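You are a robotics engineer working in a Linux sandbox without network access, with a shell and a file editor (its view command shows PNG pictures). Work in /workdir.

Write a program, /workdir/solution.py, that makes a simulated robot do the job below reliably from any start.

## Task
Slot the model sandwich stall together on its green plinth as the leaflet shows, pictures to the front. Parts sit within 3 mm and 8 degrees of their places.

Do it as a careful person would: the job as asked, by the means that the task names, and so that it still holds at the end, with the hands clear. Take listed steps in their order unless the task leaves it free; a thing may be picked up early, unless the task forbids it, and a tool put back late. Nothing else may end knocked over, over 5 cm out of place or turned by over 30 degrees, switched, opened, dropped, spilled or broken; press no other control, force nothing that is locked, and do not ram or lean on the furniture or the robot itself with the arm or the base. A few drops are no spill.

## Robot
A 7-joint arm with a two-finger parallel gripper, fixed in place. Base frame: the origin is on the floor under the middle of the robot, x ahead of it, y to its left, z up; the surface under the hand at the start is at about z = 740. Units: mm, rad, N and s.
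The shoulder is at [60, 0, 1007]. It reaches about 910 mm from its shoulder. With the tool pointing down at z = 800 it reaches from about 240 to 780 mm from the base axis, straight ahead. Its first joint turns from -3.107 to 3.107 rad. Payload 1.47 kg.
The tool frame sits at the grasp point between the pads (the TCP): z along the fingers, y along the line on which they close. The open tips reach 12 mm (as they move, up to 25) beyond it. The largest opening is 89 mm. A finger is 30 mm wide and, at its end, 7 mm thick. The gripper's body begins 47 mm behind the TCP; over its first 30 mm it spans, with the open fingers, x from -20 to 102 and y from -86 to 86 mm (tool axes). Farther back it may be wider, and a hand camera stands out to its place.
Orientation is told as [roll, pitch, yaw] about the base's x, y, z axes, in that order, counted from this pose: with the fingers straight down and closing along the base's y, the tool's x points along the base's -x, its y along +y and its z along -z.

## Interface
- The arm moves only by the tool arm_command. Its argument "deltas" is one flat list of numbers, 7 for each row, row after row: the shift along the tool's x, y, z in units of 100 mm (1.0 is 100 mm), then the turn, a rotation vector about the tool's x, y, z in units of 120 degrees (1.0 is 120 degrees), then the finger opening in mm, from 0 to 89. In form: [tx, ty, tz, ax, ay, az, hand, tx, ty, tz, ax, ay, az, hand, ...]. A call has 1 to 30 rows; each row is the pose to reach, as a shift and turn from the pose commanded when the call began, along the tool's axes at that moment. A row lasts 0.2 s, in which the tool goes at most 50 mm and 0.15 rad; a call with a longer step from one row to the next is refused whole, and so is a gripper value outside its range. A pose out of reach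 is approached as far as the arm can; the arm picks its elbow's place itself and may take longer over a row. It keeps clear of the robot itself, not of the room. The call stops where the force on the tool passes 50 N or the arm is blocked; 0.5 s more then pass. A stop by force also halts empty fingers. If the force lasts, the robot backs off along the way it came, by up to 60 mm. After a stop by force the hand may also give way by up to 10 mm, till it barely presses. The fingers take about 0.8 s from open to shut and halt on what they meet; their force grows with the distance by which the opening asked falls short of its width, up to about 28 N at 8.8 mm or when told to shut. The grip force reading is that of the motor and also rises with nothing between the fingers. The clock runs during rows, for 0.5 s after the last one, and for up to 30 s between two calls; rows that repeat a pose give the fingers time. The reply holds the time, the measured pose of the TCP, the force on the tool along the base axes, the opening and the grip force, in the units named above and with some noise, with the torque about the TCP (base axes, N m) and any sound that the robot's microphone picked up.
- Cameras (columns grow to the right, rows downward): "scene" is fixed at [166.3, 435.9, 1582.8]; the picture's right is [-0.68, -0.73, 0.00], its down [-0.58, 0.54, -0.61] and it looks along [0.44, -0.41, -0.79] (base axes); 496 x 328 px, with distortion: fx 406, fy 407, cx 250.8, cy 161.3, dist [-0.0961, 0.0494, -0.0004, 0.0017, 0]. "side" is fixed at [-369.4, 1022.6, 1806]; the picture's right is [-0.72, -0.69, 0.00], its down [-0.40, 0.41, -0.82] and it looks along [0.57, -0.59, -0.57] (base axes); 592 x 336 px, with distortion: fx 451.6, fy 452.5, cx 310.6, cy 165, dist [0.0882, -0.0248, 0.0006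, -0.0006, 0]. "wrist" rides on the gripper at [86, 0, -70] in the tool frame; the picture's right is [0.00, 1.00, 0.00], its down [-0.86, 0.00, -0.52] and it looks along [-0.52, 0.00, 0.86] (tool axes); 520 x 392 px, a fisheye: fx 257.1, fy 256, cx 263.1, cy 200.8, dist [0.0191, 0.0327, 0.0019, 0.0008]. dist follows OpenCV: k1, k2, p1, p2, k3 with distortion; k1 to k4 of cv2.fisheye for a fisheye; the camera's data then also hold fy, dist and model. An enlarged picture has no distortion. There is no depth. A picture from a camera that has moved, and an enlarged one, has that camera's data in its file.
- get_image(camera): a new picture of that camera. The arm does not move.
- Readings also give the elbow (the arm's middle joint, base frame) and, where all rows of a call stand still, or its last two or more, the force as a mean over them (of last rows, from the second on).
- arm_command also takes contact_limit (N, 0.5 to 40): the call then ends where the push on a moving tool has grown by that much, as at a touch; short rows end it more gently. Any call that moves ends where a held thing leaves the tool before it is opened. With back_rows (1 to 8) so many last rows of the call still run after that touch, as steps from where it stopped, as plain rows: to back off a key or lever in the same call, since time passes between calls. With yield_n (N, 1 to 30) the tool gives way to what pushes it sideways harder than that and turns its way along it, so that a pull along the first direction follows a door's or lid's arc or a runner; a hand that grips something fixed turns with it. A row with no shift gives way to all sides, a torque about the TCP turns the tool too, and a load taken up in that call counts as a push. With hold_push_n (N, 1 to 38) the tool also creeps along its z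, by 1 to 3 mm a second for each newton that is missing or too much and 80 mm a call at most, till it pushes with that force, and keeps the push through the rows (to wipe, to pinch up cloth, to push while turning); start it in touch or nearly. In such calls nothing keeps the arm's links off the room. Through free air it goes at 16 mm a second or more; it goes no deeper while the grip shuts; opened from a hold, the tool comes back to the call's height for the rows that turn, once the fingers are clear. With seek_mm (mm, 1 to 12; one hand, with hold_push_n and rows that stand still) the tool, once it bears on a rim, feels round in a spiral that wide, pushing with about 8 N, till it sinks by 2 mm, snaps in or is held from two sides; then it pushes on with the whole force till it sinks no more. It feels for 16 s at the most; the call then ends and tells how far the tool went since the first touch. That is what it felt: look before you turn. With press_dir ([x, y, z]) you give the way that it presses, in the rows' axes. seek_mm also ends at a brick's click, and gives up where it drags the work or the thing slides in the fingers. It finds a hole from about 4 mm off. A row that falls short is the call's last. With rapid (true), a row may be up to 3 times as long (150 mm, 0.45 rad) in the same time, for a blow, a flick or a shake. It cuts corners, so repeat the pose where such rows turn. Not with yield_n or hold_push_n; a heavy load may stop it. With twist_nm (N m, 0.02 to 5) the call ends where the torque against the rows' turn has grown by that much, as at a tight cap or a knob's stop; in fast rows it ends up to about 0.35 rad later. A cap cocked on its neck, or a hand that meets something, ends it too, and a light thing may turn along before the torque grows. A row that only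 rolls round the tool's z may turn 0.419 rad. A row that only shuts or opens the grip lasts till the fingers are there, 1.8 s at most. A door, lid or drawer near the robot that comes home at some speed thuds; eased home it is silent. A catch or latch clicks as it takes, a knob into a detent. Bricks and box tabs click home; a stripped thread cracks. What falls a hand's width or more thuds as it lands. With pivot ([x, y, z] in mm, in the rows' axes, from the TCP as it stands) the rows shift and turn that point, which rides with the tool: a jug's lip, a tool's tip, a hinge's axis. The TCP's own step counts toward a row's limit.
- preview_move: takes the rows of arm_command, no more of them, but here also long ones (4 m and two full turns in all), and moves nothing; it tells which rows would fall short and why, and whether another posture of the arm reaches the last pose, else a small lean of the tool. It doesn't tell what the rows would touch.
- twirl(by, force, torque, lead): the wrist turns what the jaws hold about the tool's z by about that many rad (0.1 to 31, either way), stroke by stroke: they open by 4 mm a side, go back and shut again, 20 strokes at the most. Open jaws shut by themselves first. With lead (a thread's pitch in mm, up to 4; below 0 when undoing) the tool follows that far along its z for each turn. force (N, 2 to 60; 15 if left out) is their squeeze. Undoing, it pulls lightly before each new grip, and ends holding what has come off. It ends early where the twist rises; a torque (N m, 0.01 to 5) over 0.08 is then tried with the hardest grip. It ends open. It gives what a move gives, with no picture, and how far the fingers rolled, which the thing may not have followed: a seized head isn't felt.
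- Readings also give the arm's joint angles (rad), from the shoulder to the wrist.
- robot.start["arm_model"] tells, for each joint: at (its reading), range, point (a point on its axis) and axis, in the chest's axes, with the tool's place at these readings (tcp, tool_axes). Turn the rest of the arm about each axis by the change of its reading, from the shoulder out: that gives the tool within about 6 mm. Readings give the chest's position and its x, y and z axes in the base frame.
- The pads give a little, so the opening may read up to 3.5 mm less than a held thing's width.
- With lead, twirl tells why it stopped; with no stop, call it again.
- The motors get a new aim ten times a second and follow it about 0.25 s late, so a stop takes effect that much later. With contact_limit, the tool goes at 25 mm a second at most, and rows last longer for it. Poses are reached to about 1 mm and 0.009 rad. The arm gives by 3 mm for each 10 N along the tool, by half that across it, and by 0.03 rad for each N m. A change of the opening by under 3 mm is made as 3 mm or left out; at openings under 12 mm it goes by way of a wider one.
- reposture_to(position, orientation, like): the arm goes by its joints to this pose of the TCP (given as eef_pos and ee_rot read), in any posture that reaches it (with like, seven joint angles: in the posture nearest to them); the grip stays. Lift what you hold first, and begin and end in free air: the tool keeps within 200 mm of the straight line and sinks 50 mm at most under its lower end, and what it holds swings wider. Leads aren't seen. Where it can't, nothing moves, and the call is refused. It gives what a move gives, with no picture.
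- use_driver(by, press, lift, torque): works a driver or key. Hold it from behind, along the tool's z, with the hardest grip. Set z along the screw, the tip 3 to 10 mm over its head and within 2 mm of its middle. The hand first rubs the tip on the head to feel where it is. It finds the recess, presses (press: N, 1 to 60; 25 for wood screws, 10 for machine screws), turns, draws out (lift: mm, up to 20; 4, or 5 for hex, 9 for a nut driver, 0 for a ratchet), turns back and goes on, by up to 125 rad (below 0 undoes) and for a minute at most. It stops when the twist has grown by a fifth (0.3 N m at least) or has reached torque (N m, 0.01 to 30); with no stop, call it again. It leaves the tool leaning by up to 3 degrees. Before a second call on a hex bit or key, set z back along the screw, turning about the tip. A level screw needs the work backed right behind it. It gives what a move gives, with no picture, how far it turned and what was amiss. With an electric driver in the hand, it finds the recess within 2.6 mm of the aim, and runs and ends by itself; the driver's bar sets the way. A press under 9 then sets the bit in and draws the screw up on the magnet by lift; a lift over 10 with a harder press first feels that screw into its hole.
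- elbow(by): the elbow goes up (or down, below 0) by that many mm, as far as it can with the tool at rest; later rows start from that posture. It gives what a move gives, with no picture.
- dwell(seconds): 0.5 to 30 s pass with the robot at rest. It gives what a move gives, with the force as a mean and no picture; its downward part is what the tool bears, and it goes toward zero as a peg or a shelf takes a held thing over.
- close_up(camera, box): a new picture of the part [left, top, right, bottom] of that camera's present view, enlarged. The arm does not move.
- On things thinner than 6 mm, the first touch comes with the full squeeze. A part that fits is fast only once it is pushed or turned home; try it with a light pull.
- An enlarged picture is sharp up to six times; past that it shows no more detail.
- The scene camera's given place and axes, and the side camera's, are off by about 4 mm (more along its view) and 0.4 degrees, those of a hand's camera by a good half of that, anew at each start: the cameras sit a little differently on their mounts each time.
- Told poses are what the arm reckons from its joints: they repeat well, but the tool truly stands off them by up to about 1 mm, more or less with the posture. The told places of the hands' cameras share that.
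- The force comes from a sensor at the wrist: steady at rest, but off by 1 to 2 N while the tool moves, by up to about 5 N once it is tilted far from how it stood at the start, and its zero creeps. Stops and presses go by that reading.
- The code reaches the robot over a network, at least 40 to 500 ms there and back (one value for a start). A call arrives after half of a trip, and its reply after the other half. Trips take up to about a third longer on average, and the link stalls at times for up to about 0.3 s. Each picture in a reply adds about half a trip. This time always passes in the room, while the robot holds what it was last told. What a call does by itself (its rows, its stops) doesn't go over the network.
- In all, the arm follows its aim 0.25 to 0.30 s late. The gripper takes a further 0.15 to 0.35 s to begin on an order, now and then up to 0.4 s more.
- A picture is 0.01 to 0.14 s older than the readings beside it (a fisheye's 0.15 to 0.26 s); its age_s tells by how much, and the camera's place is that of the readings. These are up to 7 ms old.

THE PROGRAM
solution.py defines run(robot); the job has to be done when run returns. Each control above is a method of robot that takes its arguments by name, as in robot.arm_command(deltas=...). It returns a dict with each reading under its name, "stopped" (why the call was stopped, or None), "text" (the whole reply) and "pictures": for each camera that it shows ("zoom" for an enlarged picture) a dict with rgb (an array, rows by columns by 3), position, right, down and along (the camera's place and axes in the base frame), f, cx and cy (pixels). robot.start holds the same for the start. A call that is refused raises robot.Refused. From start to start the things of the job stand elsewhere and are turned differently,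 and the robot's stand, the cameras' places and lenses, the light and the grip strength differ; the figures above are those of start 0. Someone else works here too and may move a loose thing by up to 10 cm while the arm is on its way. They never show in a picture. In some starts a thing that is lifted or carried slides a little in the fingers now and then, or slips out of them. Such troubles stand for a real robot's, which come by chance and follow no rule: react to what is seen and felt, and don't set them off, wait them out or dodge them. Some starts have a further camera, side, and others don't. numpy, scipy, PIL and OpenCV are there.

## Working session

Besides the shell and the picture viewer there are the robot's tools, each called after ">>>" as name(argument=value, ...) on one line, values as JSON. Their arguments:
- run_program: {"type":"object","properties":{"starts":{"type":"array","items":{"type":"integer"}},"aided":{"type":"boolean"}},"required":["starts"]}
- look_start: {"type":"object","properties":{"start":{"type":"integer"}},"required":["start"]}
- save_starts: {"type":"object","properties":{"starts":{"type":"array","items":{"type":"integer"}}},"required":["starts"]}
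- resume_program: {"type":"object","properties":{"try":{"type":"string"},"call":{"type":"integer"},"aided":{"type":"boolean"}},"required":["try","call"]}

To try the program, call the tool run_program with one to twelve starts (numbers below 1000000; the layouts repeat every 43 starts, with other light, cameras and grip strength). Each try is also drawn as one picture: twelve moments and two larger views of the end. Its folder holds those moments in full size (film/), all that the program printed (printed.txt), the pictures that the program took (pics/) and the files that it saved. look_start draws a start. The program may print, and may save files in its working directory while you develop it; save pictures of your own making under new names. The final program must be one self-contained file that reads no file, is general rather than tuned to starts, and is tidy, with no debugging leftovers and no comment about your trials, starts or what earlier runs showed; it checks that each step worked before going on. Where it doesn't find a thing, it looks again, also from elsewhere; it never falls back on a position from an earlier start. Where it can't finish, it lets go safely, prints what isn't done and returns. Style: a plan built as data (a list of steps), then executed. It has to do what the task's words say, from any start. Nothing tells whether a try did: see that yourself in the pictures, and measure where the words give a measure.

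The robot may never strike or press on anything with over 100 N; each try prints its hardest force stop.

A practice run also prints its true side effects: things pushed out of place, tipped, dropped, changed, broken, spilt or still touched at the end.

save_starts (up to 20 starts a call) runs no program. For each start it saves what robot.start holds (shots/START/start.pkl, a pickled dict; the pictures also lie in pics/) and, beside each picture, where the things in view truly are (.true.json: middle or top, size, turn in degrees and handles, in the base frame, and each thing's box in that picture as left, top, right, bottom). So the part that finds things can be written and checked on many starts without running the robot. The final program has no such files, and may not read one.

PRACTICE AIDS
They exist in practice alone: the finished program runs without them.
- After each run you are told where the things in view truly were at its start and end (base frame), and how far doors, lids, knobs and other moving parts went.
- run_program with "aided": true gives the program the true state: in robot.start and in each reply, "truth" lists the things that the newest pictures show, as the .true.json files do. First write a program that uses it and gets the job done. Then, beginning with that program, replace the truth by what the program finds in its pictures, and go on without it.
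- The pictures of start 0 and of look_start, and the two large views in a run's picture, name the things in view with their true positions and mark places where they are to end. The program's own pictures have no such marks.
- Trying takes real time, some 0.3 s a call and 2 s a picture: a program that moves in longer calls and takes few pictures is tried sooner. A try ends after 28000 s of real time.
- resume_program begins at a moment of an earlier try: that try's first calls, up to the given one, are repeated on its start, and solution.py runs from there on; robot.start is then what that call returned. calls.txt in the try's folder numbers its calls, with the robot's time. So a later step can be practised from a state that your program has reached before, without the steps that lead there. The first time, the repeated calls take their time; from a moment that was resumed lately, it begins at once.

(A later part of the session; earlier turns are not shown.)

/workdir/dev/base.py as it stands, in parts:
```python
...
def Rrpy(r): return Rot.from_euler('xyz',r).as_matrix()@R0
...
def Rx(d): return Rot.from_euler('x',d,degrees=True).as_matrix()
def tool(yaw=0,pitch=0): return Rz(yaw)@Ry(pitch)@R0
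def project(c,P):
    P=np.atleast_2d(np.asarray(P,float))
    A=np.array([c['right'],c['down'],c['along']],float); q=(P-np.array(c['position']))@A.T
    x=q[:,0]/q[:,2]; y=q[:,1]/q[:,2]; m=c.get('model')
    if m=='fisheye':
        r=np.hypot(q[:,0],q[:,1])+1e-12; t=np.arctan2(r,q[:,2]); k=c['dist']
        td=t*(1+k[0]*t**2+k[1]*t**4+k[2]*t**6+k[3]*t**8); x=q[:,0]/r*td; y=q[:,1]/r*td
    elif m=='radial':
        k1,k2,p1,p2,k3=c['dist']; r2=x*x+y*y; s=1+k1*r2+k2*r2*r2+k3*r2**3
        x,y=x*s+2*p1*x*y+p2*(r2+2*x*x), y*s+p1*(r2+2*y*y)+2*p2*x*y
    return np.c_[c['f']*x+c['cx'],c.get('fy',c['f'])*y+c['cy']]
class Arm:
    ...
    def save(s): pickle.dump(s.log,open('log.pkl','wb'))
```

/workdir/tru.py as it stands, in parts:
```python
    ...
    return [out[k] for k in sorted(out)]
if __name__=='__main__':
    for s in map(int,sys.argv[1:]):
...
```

```bash
cd /workdir; ls runs/006_start2; grep ^mv runs/006_start2/printed.txt | cut -c1-200 | head -36
```

```text
calls.txt
film
film.png
log.pkl
pics
printed.txt
solution.py
mv [ 500.   65. 1030.] -> [500.5, 65.0, 1029.8] [-0.002, 0.002, -0.002] F [-0.1, -0.2, 0.2] gap 88.7 0.1 None [-1.121, -0.298, 1.131, 1.974, 0.276, 1.309, 3.063]
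mv [597.8  64.8 890.2] -> [598.1, 64.7, 890.1] [0.002, 0.435, -0.002] F [0.2, 0.6, -0.4] gap 88.7 0.0 None [-2.487, -0.923, 2.175, 1.206, 0.632, 1.784, 2.892]
mv [736.3 116.8 894.7] -> [660.1, 88.0, 892.4] [-0.003, 0.396, 0.0] F [0.1, 0.4, 0.0] gap 88.7 0.0 None [-2.794, -1.232, 2.094, 0.483, 0.927, 2.04, 3.065]
mv [736.3 -10.2 854.7] -> [658.0, -38.9, 852.6] [-0.002, 0.398, 0.0] F [0.1, 0.3, -0.1] gap 88.7 0.2 None [-2.791, -1.264, 1.923, 0.782, 0.955, 1.922, 2.744]
mv [ 571.3 -160.2  854.7] -> [493.1, -188.7, 859.8] [-0.002, 0.398, 0.0] F [0.3, 0.2, -0.3] gap 88.7 0.1 None [-2.48, -1.103, 1.702, 1.719, 0.789, 1.613, 2.18]
mv [ 571.3 -160.2  934.7] -> [496.9, -189.0, 940.6] [-0.003, 0.396, 0.0] F [0.1, 0.5, -0.5] gap 88.7 0.0 None [-2.498, -1.016, 1.609, 1.592, 0.695, 1.761, 2.194]
mv [ 434.2 -188.2  861.9] -> [356.4, -217.1, 874.0] [-0.002, -0.48, 0.003] F [-0.7, -0.4, 0.6] gap 88.7 0.1 None [-1.892, -0.829, 1.098, 2.738, 1.4, 1.08, 1.389]
mv [ 434.2 -188.2  831.9] -> [355.1, -216.7, 844.1] [-0.001, -0.478, 0.0] F [-0.3, -0.4, 0.6] gap 88.7 0.1 None [-1.946, -0.771, 1.215, 2.756, 1.497, 1.005, 1.314]
mv [ 434.2 -188.2  861.9] -> [356.7, -216.8, 874.5] [-0.003, -0.478, 0.002] F [-0.2, -0.5, 0.2] gap 88.7 0.1 None [-1.881, -0.822, 1.091, 2.74, 1.395, 1.068, 1.396]
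mv [ 434.2 -130.2  861.9] -> [356.6, -159.1, 874.0] [-0.003, -0.478, 0.0] F [-0.2, 0.0, 0.6] gap 88.7 0.0 None [-1.621, -1.014, 1.035, 2.869, 1.44, 1.117, 1.553]
mv [ 434.2 -130.2  831.9] -> [355.0, -158.8, 843.9] [-0.001, -0.478, 0.0] F [-0.2, -0.4, 0.4] gap 88.7 0.1 None [-1.391, -0.632, 0.923, 2.897, 1.412, 0.702, 1.504]
mv [ 434.2 -130.2  861.9] -> [356.4, -159.0, 874.0] [-0.003, -0.478, 0.002] F [-0.2, -0.2, 0.3] gap 88.7 0.0 None [-1.356, -0.747, 0.831, 2.887, 1.283, 0.808, 1.62]
mv [434.2 -80.2 861.9] -> [356.6, -108.6, 873.5] [-0.003, -0.478, 0.002] F [0.0, -0.5, 0.7] gap 88.7 0.1 None [-1.031, -0.833, 0.749, 2.988, 1.243, 0.723, 1.843]
mv [434.2 -80.2 831.9] -> [355.2, -108.8, 843.6] [-0.001, -0.478, 0.0] F [-0.2, -0.5, 0.4] gap 88.7 0.0 None [-0.935, -0.632, 0.723, 3.0, 1.353, 0.511, 1.733]
mv [434.2 -80.2 861.9] -> [357.2, -109.4, 874.3] [-0.004, -0.48, 0.0] F [-0.2, -0.5, 0.3] gap 88.7 0.1 None [-0.946, -0.782, 0.663, 2.993, 1.18, 0.649, 1.88]
mv [ 537.2 -135.2  897.4] -> [460.6, -163.4, 903.7] [0.0, -0.393, 0.002] F [-0.1, -0.3, 0.3] gap 88.7 0.0 None [-1.274, -0.328, 0.857, 2.564, 0.803, 0.565, 2.1]
mv [ 537.2 -135.2  867.4] -> [459.5, -164.1, 874.5] [0.0, -0.393, 0.002] F [0.0, -0.2, 0.3] gap 88.7 0.0 None [-1.278, -0.227, 0.894, 2.595, 0.812, 0.438, 2.073]
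mv [ 537.2 -135.2  897.4] -> [461.8, -164.1, 904.8] [0.0, -0.393, 0.002] F [-0.3, -0.5, 0.1] gap 88.7 0.0 None [-1.267, -0.323, 0.85, 2.559, 0.792, 0.564, 2.108]
mv [ 622.2 -175.2  897.4] -> [546.4, -204.0, 900.2] [0.002, -0.391, 0.002] F [0.0, -0.1, 0.4] gap 88.7 0.0 None [-1.386, 0.138, 0.963, 2.286, 0.131, 0.424, 2.581]
mv [ 622.2 -175.2  867.4] -> [545.1, -203.3, 870.2] [0.0, -0.391, 0.002] F [-0.1, -0.2, 0.5] gap 88.7 0.0 None [-1.356, 0.227, 0.923, 2.318, -0.01, 0.333, 2.672]
mv [ 622.2 -175.2  897.4] -> [546.5, -204.5, 900.5] [0.0, -0.393, 0.002] F [0.0, -0.3, 0.5] gap 88.7 0.0 None [-1.424, 0.145, 1.0, 2.286, 0.112, 0.422, 2.595]
mv [ 622.2 -100.2  897.4] -> [545.3, -129.4, 900.6] [-0.002, -0.393, 0.002] F [0.1, -0.4, 0.1] gap 88.7 0.1 None [-1.349, -0.005, 1.077, 2.391, 0.283, 0.387, 2.625]
mv [ 622.2 -100.2  867.4] -> [544.6, -129.2, 870.8] [0.0, -0.393, 0.002] F [0.1, -0.4, 0.1] gap 88.7 0.0 None [-1.36, 0.127, 1.073, 2.426, 0.023, 0.281, 2.806]
mv [ 622.2 -100.2  897.4] -> [546.0, -129.3, 900.2] [0.0, -0.393, 0.002] F [0.0, -0.3, 0.2] gap 88.7 0.1 None [-1.457, -0.002, 1.185, 2.389, 0.281, 0.389, 2.627]
mv [617.2 -10.2 897.4] -> [540.6, -39.0, 900.2] [0.0, -0.391, 0.002] F [0.0, -0.3, -0.3] gap 88.7 0.1 None [-1.283, -0.183, 1.22, 2.459, 0.501, 0.393, 2.676]
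mv [617.2 -10.2 867.4] -> [539.6, -39.3, 871.5] [0.002, -0.391, 0.0] F [-0.2, -0.3, 0.3] gap 88.7 0.0 None [-1.527, -0.021, 1.456, 2.505, 0.194, 0.253, 2.896]
mv [617.2 -10.2 897.4] -> [542.1, -39.2, 901.5] [-0.003, -0.387, 0.003] F [0.2, -0.1, 0.1] gap 88.7 0.2 None [-1.302, -0.187, 1.239, 2.45, 0.496, 0.403, 2.683]
mv [616.2 116.8 897.4] -> [540.2, 88.0, 899.9] [-0.005, -0.386, 0.001] F [-0.2, -0.4, 0.2] gap 88.7 0.0 None [-1.272, -0.426, 1.491, 2.407, 0.717, 0.482, 2.836]
mv [616.2 116.8 867.4] -> [539.4, 88.1, 871.0] [-0.003, -0.387, 0.003] F [0.0, -0.1, 0.4] gap 88.7 0.2 None [-1.414, -0.428, 1.665, 2.421, 0.82, 0.408, 2.763]
mv [616.2 116.8 897.4] -> [539.7, 88.0, 901.3] [-0.003, -0.387, 0.001] F [-0.4, -0.1, 0.3] gap 88.7 0.0 None [-1.274, -0.463, 1.487, 2.4, 0.777, 0.508, 2.794]
mv [434.2 264.8 861.9] -> [376.9, 219.5, 876.1] [-0.005, -0.466, 0.002] F [0.0, -0.4, 0.0] gap 88.7 0.0 None [-0.693, -1.88, 1.33, 2.669, 1.585, 1.496, 2.958]
mv [434.2 264.8 831.9] -> [376.8, 219.7, 874.3] [0.0, -0.467, 0.0] F [-0.1, -0.3, 0.6] gap 88.7 0.0 None [-0.684, -1.88, 1.339, 2.676, 1.595, 1.489, 2.962]
mv [434.2 264.8 861.9] -> [378.0, 219.7, 904.1] [0.0, -0.469, 0.0] F [0.0, -0.5, 0.2] gap 88.7 0.2 None [-0.74, -1.852, 1.229, 2.641, 1.508, 1.522, 2.936]
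mv [537.2 224.8 897.4] -> [482.8, 181.0, 933.4] [-0.004, -0.382, 0.004] F [-0.1, -0.3, 0.2] gap 88.7 0.1 None [-1.206, -1.552, 1.197, 2.353, 1.452, 1.475, 2.697]
mv [537.2 224.8 867.4] -> [481.6, 180.0, 903.5] [-0.004, -0.38, 0.004] F [-0.1, -0.2, 0.3] gap 88.7 0.0 None [-1.182, -1.583, 1.271, 2.393, 1.52, 1.438, 2.691]
mv [537.2 224.8 897.4] -> [483.0, 179.4, 933.5] [-0.004, -0.38, 0.004] F [-0.2, 0.2, 0.2] gap 88.7 0.1 None [-1.208, -1.553, 1.196, 2.354, 1.452, 1.477, 2.693]
```

```bash
cd /workdir; cat > dev/show.py <<'E'
import pickle,sys,cv2,numpy as np
def load(run): return pickle.load(open(f'/workdir/runs/{run}/log.pkl','rb'))
def mosaic(ims,cols,size=520,out='/workdir/m.png'):
    t=[]
    for tag,im in ims:
        s=size/max(im.shape[:2]); im=cv2.resize(im,None,fx=s,fy=s,interpolation=cv2.INTER_AREA if s<1 else cv2.INTER_CUBIC)
        c=np.zeros((size,size,3),np.uint8); c[:im.shape[0],:im.shape[1]]=im[:size,:size]
        cv2.putText(c,str(tag),(4,16),0,0.5,(255,255,0),1); t.append(c)
    while len(t)%cols: t.append(t[0]*0)
    cv2.imwrite(out,np.vstack([np.hstack(t[i:i+cols]) for i in range(0,len(t),cols)])[:,:,::-1])
def pic(L): return list(L['pictures'].values())[0] if 'pictures' in L else L
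if __name__=='__main__':
    log=load(sys.argv[1]); cols=int(sys.argv[2]); size=int(sys.argv[3]); sel=sys.argv[4:]
    mosaic([(t,np.ascontiguousarray(pic(L)['rgb'][::-1,::-1] if pic(L)['rgb'].shape[1]==520 else pic(L)['rgb'])) for t,L in log if not sel or any(t.startswith(s) for s in sel)],cols,size)
E
python3 dev/show.py 006_start2 5 400
```

```text
(no output)
```

View /workdir/m.png

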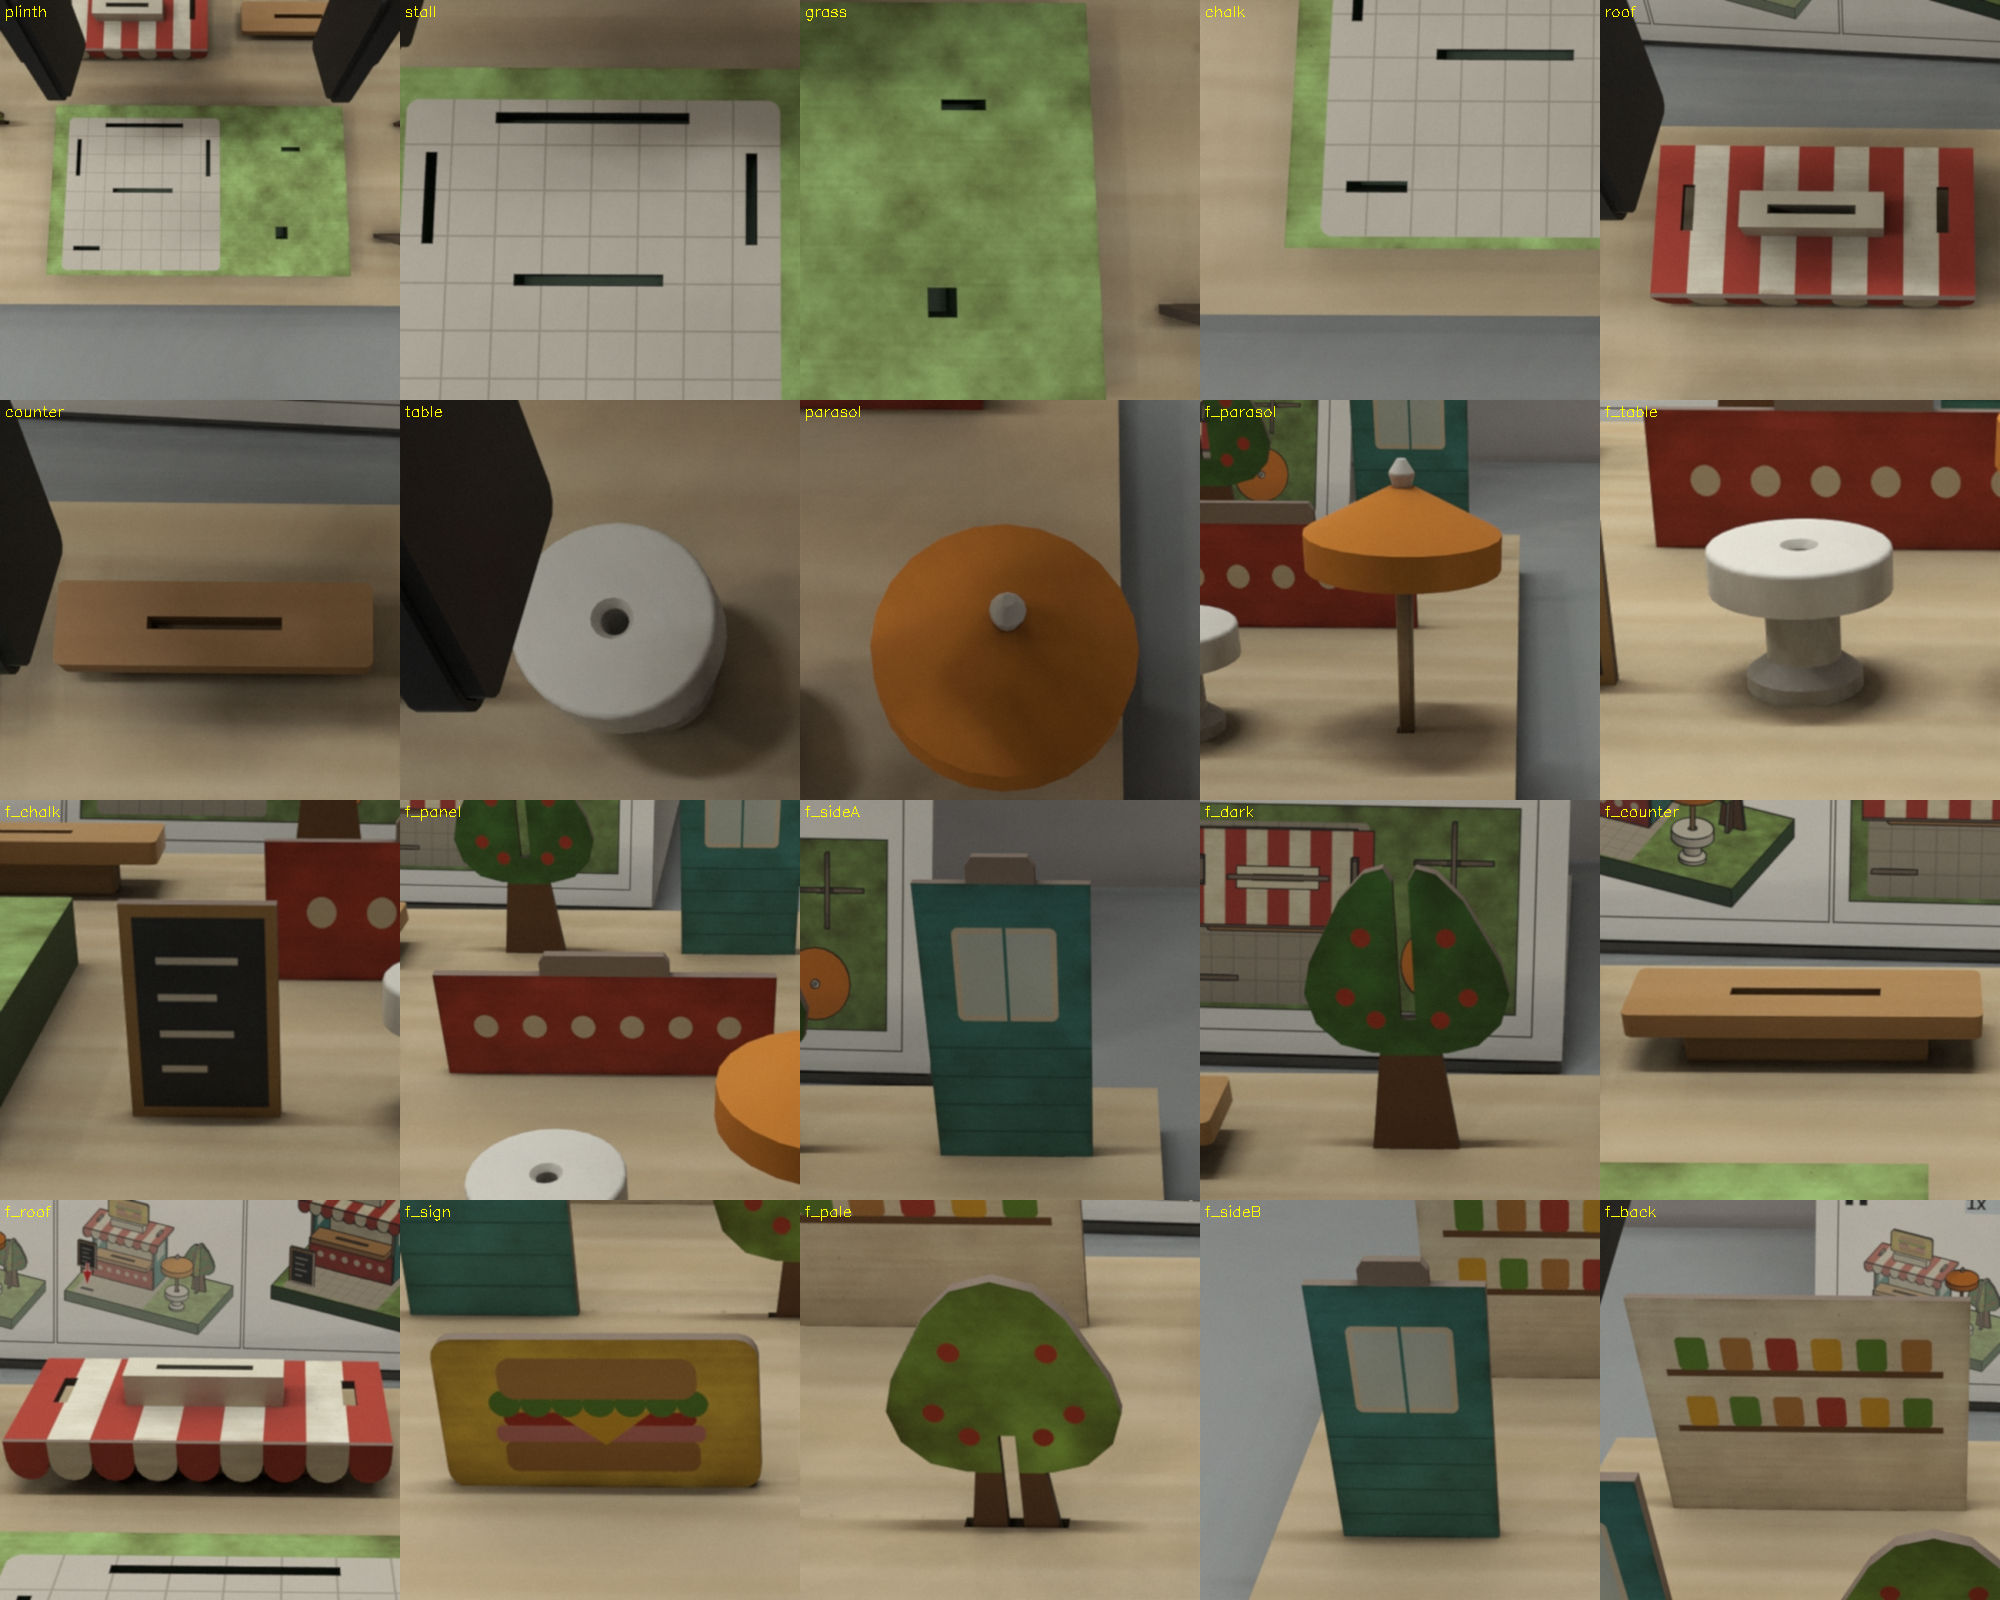

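```bash
cd /workdir; cat > dev/meas.py <<'E'
import sys; sys.path.insert(0,'/workdir/dev')
from base import *
from show import *
def rect(c,O,U,V,ur,vr,res=8,grid=10):
    us=np.arange(ur[0],ur[1],1/res); vs=np.arange(vr[1],vr[0],-1/res)
    uu,vv=np.meshgrid(us,vs); P=np.array(O,float)+uu[...,None]*np.array(U)+vv[...,None]*np.array(V)
    uv=project(c,P.reshape(-1,3)).astype(np.float32).reshape(*uu.shape,2)
    im=cv2.remap(c['rgb'],uv[...,0],uv[...,1],cv2.INTER_CUBIC)
    if grid:
        im=np.clip((im/255.)**0.7*255,0,255).astype(np.uint8); ov=im.copy()
        for u in range(int(np.ceil(ur[0]/grid))*grid,int(ur[1])+1,grid):
            x=int(round((u-ur[0])*res)); cv2.line(ov,(x,0),(x,im.shape[0]),(0,255,255),1); cv2.putText(im,str(u),(x+2,12),0,0.4,(0,0,255),1)
        for v in range(int(np.ceil(vr[0]/grid))*grid,int(vr[1])+1,grid):
            y=int(round((vr[1]-v)*res)); cv2.line(ov,(0,y),(im.shape[1],y),(0,255,255),1); cv2.putText(im,str(v),(2,y-2),0,0.4,(0,0,255),1)
        im=cv2.addWeighted(im,0.7,ov,0.3,0)
    return im
def tile(ims,cols,out='/workdir/m.png'):
    rows=[]
    for i in range(0,len(ims),cols):
        r=ims[i:i+cols]; h=max(x.shape[0] for x in r)
        rows.append(np.hstack([np.pad(x,((0,h-x.shape[0]),(0,4),(0,0))) for x in r]))
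    w=max(r.shape[1] for r in rows)
    cv2.imwrite(out,np.vstack([np.pad(r,((0,4),(0,w-r.shape[1]),(0,0))) for r in rows])[:,:,::-1])
E
python3 -c "
import sys; sys.path.insert(0,'dev')
from meas import *
L={t:pic(l) for t,l in load('006_start2')}
a=rect(L['plinth'],[550,65,772],[0,-1,0],[1,0,0],(-112,112),(-68,68),7)
tile([a],1)
"
```

```text
(no output)
```

View /workdir/m.png

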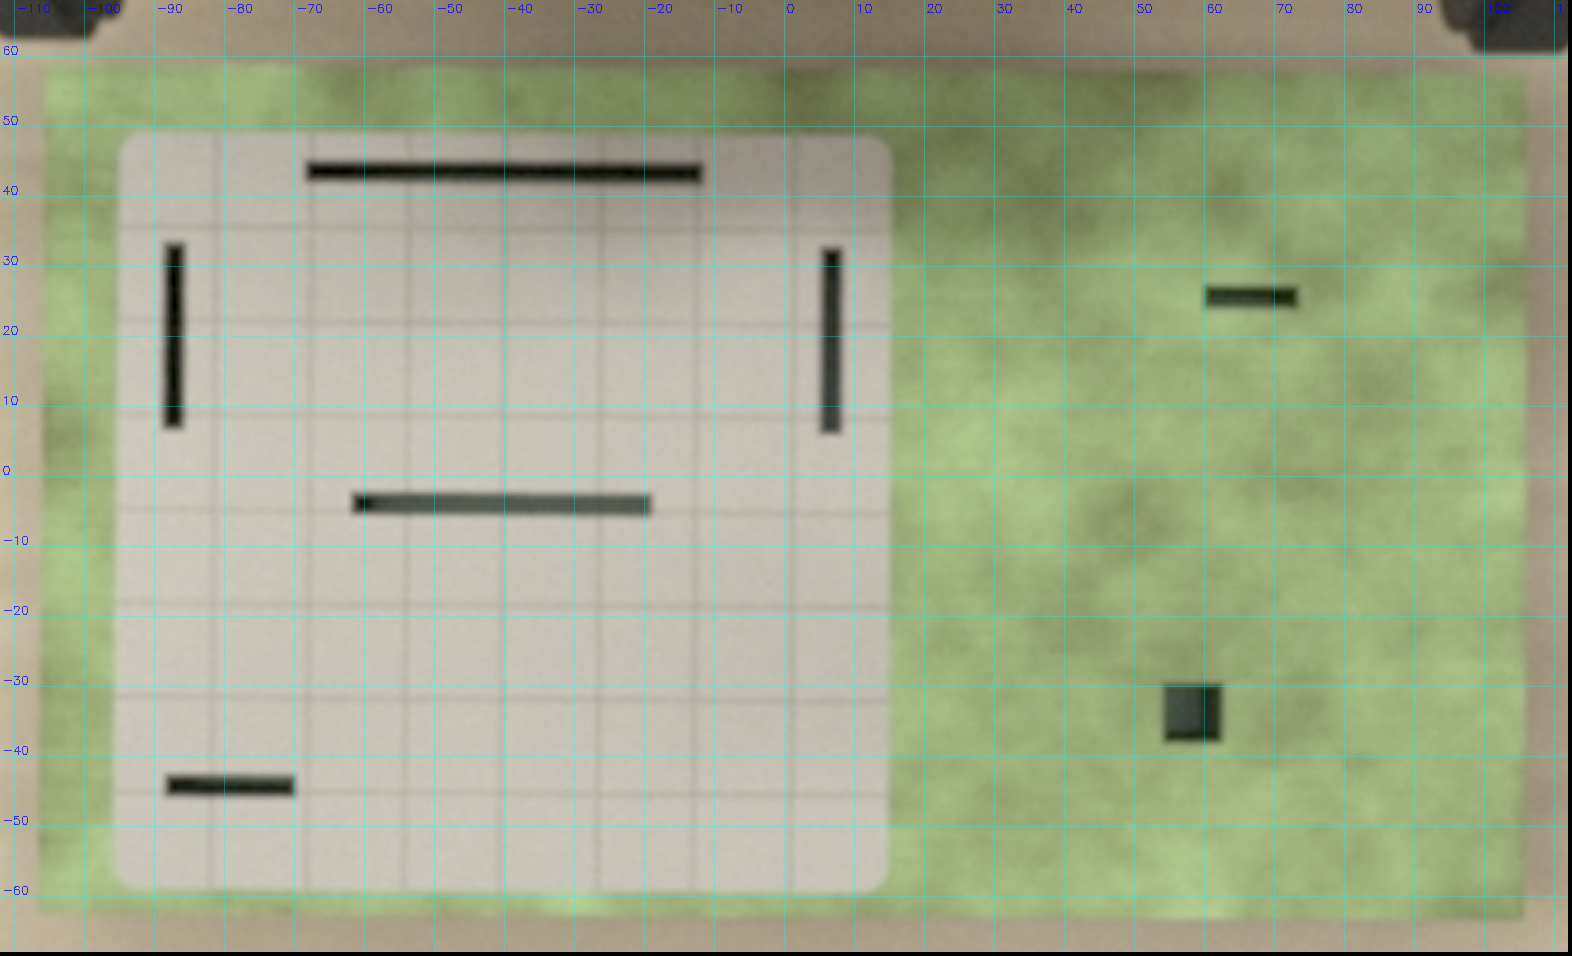

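```bash
cd /workdir; cat > dev/fit0.py <<'E'
import sys; sys.path.insert(0,'/workdir/dev')
from meas import *
from scipy.optimize import least_squares
from scipy.ndimage import map_coordinates, gaussian_filter1d
def edge_off(c,A,B,N,ch,rng=3.,n=15,sign=1,trim=0.12):
    """offset (mm along N) of the edge along segment AB, per sample"""
    A,B,N=map(lambda x:np.array(x,float),(A,B,N))
    t=np.linspace(trim,1-trim,n); s=np.arange(-rng,rng+1e-6,0.04); w=np.linspace(-.5,.5,5)*(1-2*trim)/n
    P=A+(t[:,None,None,None]+w[None,:,None,None])*(B-A)+s[None,None,:,None]*N
    uv=project(c,P.reshape(-1,3)); pr=map_coordinates(ch,[uv[:,1],uv[:,0]],order=3,mode='nearest').reshape(n,5,-1).mean(1)
    g=gaussian_filter1d(pr,5,order=1,axis=1); g=g*sign if sign else abs(g)
    return A+t[:,None]*(B-A)+s[g.argmax(1)][:,None]*N, s[g.argmax(1)]
def moved(c,x):
    c=dict(c); R=Rot.from_rotvec(x[3:]).as_matrix(); c['position']=c['position']+x[:3]
    for k in('right','down','along'): c[k]=R@c[k]
    return c
def rectsegs(cx,cy,w,h):
    return [((cx-w/2,cy-h/2),(cx-w/2,cy+h/2),(-1,0)),((cx+w/2,cy-h/2),(cx+w/2,cy+h/2),(1,0)),((cx-w/2,cy-h/2),(cx+w/2,cy-h/2),(0,-1)),((cx-w/2,cy+h/2),(cx+w/2,cy+h/2),(0,1))]
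def ray(c,uv):
    return np.c_[(uv[:,0]-c['cx'])/c['f'],(uv[:,1]-c['cy'])/c['f'],np.ones(len(uv))]@np.array([c['right'],c['down'],c['along']])
def hit(c,uv,z):
    d=ray(c,uv); return c['position']+d*((z-c['position'][2])/d[:,2])[:,None]
if __name__=='__main__':
    L={t:pic(l) for t,l in load('006_start2')}
    W=lambda p:np.array([550+p[1],65-p[0],772.]); V=lambda n:np.array([n[1],-n[0],0.])
    c=L['plinth']; im=c['rgb'].astype(float); gr=im[...,1]-im[...,0]
    obs=[]
    for a,b,n in rectsegs(0,0,210,120):
        P,o=edge_off(c,W(a),W(b),V(n),gr,4,25,-1); print(np.round(o,1)); obs.append((project(c,P),W(a),V(n)))
    f=lambda x:np.concatenate([(hit(moved(c,x),uv,772)-a)@n for uv,a,n in obs]+[x[3:]*30])
    r=least_squares(f,np.zeros(6),loss='soft_l1',f_scale=.1); print(r.x,np.std(r.fun))
    S=dict(back=(-40,45,56,3),sl=(-87,22,3,26),sr=(7,22,3,26),front=(-40,-2,42,3),tree=(66,28,13,3),hole=(58,-31,8,8),chalk=(-78,-42,18,3))
    for t in ['plinth','stall','grass','chalk']:
        c=moved(L[t],r.x); g=c['rgb'].astype(float).mean(2)
        for k,s in S.items():
            uv=project(c,[W(s[:2])])[0]
            if not(30<uv[0]<490 and 30<uv[1]<490): continue
            o=[np.median(edge_off(c,W(a),W(b),V(n),g,1.4,7,1,.2)[1]) for a,b,n in rectsegs(*s)]
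            print(t,k,'c',np.round([s[0]+(o[1]-o[0])/2,s[1]+(o[3]-o[2])/2],2),'size',np.round([s[2]+o[0]+o[1],s[3]+o[2]+o[3]],2))
    np.save('/tmp/x6.npy',r.x)
E
python3 dev/fit0.py
```

```text
[1.4 1.3 1.3 1.4 1.2 1.2 1.3 1.3 1.1 1.2 1.2 1.  1.1 0.8 0.9 1.  1.  0.8
 0.8 0.9 0.8 0.9 0.6 0.7 0.6]
[0.7 0.8 0.9 0.8 0.8 0.7 0.7 0.8 0.8 0.6 0.7 0.7 0.8 0.9 1.  1.  1.  1.1
 1.  0.9 1.2 1.2 1.  1.  1.2]
[2.5 2.5 2.4 2.5 2.6 2.5 2.5 2.7 2.9 3.  2.9 3.  2.8 2.8 2.8 2.8 2.9 3.2
 3.2 3.1 3.2 3.3 3.2 3.3 3.3]
[-1.1 -1.2 -1.2 -1.2 -1.5 -1.5 -1.4 -1.4 -1.2 -1.9 -1.6 -1.6 -1.9 -2.
 -1.9 -2.  -2.  -2.  -2.  -2.  -2.3 -2.2 -2.2 -2.4 -2.3]
[ 1.63912697  0.85332943 -2.00471229 -0.00335844 -0.00280195  0.0065899 ] 0.10918600103612251
plinth back c [-40.06  44.98] size [56.04  2.72]
plinth sl c [-86.58  21.48] size [ 2.64 26.16]
plinth sr c [ 6.4  21.46] size [ 2.84 26.28]
plinth front c [-40.06  -1.96] size [42.28  3.  ]
plinth tree c [65.8  28.06] size [13.16  2.8 ]
plinth hole c [ 57.88 -30.84] size [8.24 8.16]
plinth chalk c [-78.08 -41.96] size [18.08  2.84]
stall back c [-40.24  45.2 ] size [56.48  3.24]
stall sl c [-86.74  21.7 ] size [ 3.2  26.44]
stall sr c [ 6.28 21.72] size [ 3.24 26.48]
stall front c [-40.22  -1.8 ] size [42.6   3.32]
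grass tree c [65.84 28.1 ] size [13.56  3.2 ]
grass hole c [ 57.9  -30.82] size [8.6  8.52]
chalk front c [-40.22  -1.8 ] size [42.52  3.32]
chalk chalk c [-78.26 -41.84] size [18.52  3.24]
```

```bash
cd /workdir; cat > dev/m2.py <<'E'
from fit0 import *
L={t:pic(l) for t,l in load('006_start2')}
x=np.load('/tmp/x6.npy')
c0=L['plinth']; A0=np.array([c0['right'],c0['down'],c0['along']]).T
def fix(c):
    A=np.array([c['right'],c['down'],c['along']]).T; T=A@A0.T
    return moved(c,np.r_[T@x[:3],T@x[3:]])
def front(n,p,w,h,res=8): return rect(fix(L['f_'+n]),[p[0]-1.5,p[1]-50,756],[0,-1,0],[0,0,1],(-w,w),(-4,h),res)
if __name__=='__main__':
    tile([front('sideA',[685,-125],28,86),front('dark',[685,-50],30,86),front('pale',[600,275],30,86),front('chalk',[515,-30],18,86),front('panel',[600,-85],53,44),front('sign',[515,315],36,44)],4)
E
cd dev; python3 m2.py
```

```text
(no output)
```

View /workdir/m.png

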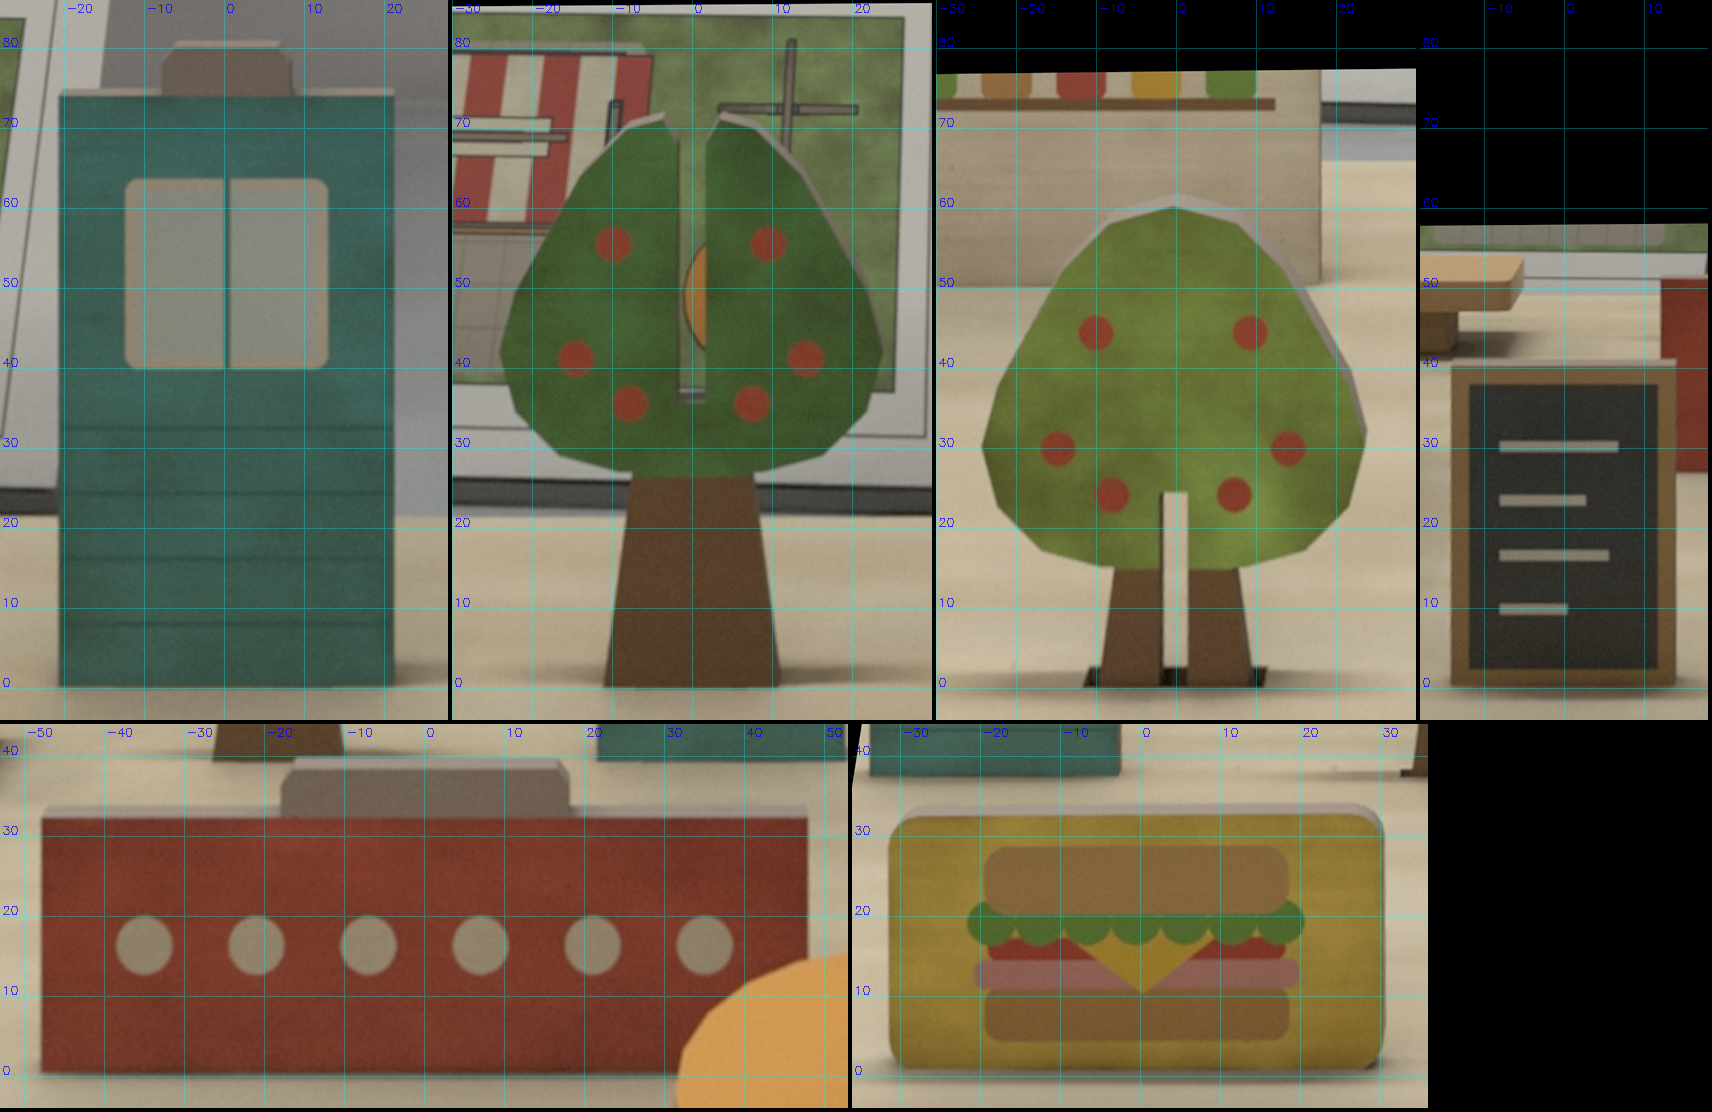

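```bash
cd /workdir/dev; cat > m3.py <<'E'
from m2 import *
def top(n,p,w,h,res=8): return rect(fix(L[n]),[p[0],p[1]-50,p[2]],[0,-1,0],[1,0,0],(-w,w),(-h,h),res)
def fr(n,p,w,h,res=8): return rect(fix(L['f_'+n]),[p[0],p[1]-50,756],[0,-1,0],[0,0,1],(-w,w),(-4,h),res)
tile([top('roof',[679,167,775],62,34,7),top('roof',[679,167,785],36,34,7),top('counter',[680,40,772],48,18,7),fr('roof',[650,167],62,36,7),fr('parasol',[515,-138],28,72),fr('table',[515,-80],22,36,12),],2)
E
python3 m3.py
```

```text
(no output)
```

View /workdir/m.png

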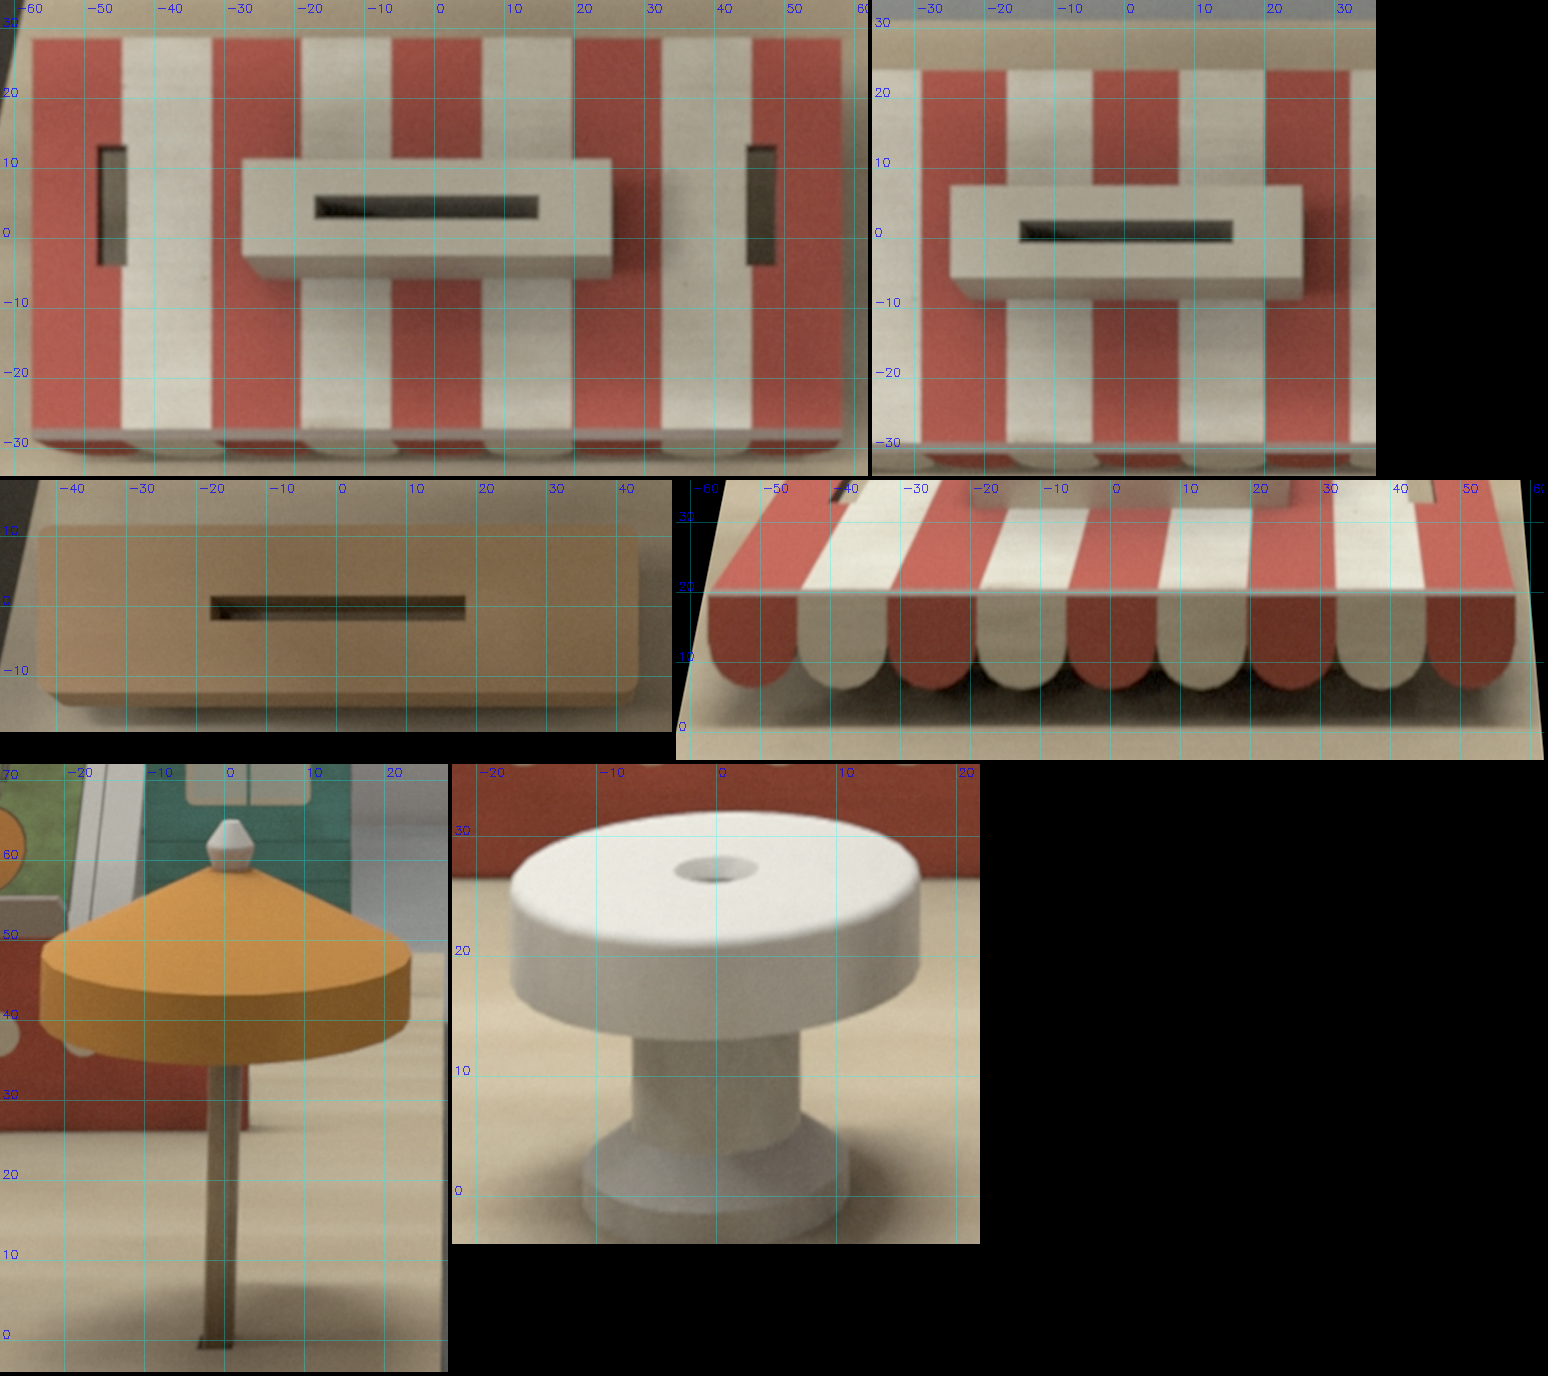

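```bash
cd /workdir
cat > dev/kin0.py <<'E'
import sys; sys.path.insert(0,'/workdir/dev')
from base import *
from scipy.optimize import least_squares
class Kin:
    def __init__(s,start):
        m=start['arm_model']; s.o=np.array(start['chest position'],float)
        s.at=np.array(m['at']); s.lim=np.array(m['range']); s.pt=np.array(m['point'])+s.o
        s.ax=np.array(m['axis']); s.ax/=np.linalg.norm(s.ax,axis=1)[:,None]
        s.p0=np.array(m['tcp'])+s.o; s.R0=Rot.from_matrix(np.array(m['tool_axes']).T).as_matrix()
    def fk(s,q):
        Rs=Rot.from_rotvec(s.ax*(np.asarray(q)-s.at)[:,None]).as_matrix(); R=np.eye(3); t=np.zeros(3); pts=[]; axs=[]
        for i in range(7):
            pts.append(R@s.pt[i]+t); axs.append(R@s.ax[i]); t=t+R@(s.pt[i]-Rs[i]@s.pt[i]); R=R@Rs[i]
        return R@s.p0+t,R@s.R0,np.array(pts),np.array(axs)
    def ik(s,p,R,q0=None):
        az=np.arctan2(p[1],p[0]-60); yaw=np.arctan2(-R[0,1],R[1,1])
        if q0 is None: q0=np.array([az,.3,0,1.5,0,1.2,np.clip((2*np.pi+az-yaw)%(2*np.pi)-np.pi,-2.8,2.8)])
        lo=s.lim[:,0]+.15; hi=s.lim[:,1]-.15; lo[3]=0.62
        def f(q):
            a,B,_,_=s.fk(q); return np.r_[a-p,300*Rot.from_matrix(B@R.T).as_rotvec(),q[2]*.3]
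        r=least_squares(f,np.clip(q0,lo+1e-3,hi-1e-3),bounds=(lo,hi),max_nfev=60); return r.x,np.linalg.norm(r.fun[:6])
if __name__=='__main__':
    st=pickle.load(open('/workdir/shots/2/start.pkl','rb')); K=Kin(st)
    for t,L in pickle.load(open('/workdir/runs/006_start2/log.pkl','rb'))[::3]:
        p,R,_,_=K.fk(L['joint angles']); print(t,np.round(p-L['eef_pos'],1),np.round(Rot.from_matrix(R@Rrpy(L['ee_rot']).T).as_rotvec(),4))
    G=dict(back=(685,315,842),sideB=(600,355,842),sideA=(685,-125,842),roof=(680,167,800),counter=(680,40,790),dark=(685,-50,835),pale=(600,275,825),panel=(600,-85,800))
    for o in [(50,100),(50,50),(50,0),(50,-100),(0,100)]:
        for n,g in G.items():
            sg=1 if g[1]+o[1]>0 else -1
            for t in range(0,80,5):
                ok=all(K.ik(np.array(g)+[o[0],o[1],dz],Rx(sg*t)@tool(-90*sg))[1]<.3 for dz in(0,20))
                if ok: break
            if t: print(o,n,t,np.round(K.ik(np.array(g)+[o[0],o[1],0],Rx(sg*t)@tool(-90*sg))[0],2))
E
python3 dev/kin0.py
```

```text
Traceback (most recent call last):
  File "/workdir/dev/kin0.py", line 25, in <module>
    p,R,_,_=K.fk(L['joint angles']); print(t,np.round(p-L['eef_pos'],1),np.round(Rot.from_matrix(R@Rrpy(L['ee_rot']).T).as_rotvec(),4))
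                 ~^^^^^^^^^^^^^^^^
KeyError: 'joint angles'
```

```bash
cd /workdir; python3 - <<'E'
import pickle,re
L=pickle.load(open('/workdir/runs/006_start2/log.pkl','rb'))[0][1]
print({k:v for k,v in L.items() if k!='pictures'})
s=open('dev/kin0.py').read()
s=s.replace("for t,L in pickle.load(open('/workdir/runs/006_start2/log.pkl','rb'))[::3]:","import re\n    for ln in [l for l in open('/workdir/runs/006_start2/printed.txt') if l.startswith('mv')][::5]:\n        v=[eval(x) for x in re.findall(r'\\[[^\\]]*,[^\\]]*\\]',ln)]; t=''; L={'eef_pos':v[0],'ee_rot':v[1],'joint angles':v[3]}")
open('dev/kin0.py','w').write(s)
E
python3 dev/kin0.py
```

```text
{'stopped': None, 'text': '1.52 times; it has an f, cx and cy of its own', '1.52 times; it has an f, cx and cy of its own': ''}
 [ 0.4 -0.4 -0.4] [-0.0006 -0.0005 -0.0006]
 [ 0.1 -0.7  0. ] [-0.0011  0.0003 -0.0018]
 [ 0.1 -0.3  0.3] [-0.0007 -0.0009  0.0003]
 [-0.1 -0.2 -0.3] [ 0.0009  0.0015 -0.001 ]
 [ 0.6 -0.1  0.8] [-0.0011 -0.001  -0.0004]
 [ 0.4 -0.  -0.3] [-0.0001 -0.0002 -0.0001]
 [ 0.3 -0.3 -0.2] [-0.0008  0.0004 -0.0004]
 [-0.2  0.  -0.4] [ 0.0012  0.     -0.001 ]
 [ 0.4  0.4 -0.6] [0.0002 0.0006 0.0005]
(50, 100) back 45 [ 0.3   1.26  0.26  0.65  0.57  1.02 -1.48]
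(50, 100) sideB 15 [ 0.58  1.08  0.05  0.8   0.19  1.12 -1.05]
(50, 100) roof 5 [ 0.35  1.14  0.    0.76  0.09  1.21 -1.25]
(50, 50) back 30 [ 0.29  1.2   0.22  0.66  0.31  1.12 -1.33]
(50, 50) sideB 5 [ 0.58  1.03  0.    0.85  0.08  1.22 -1.02]
(50, 0) back 20 [ 0.3   1.13  0.12  0.72  0.24  1.19 -1.31]
(0, 100) back 20 [ 0.46  1.08  0.1   0.82  0.24  1.09 -1.17]
```

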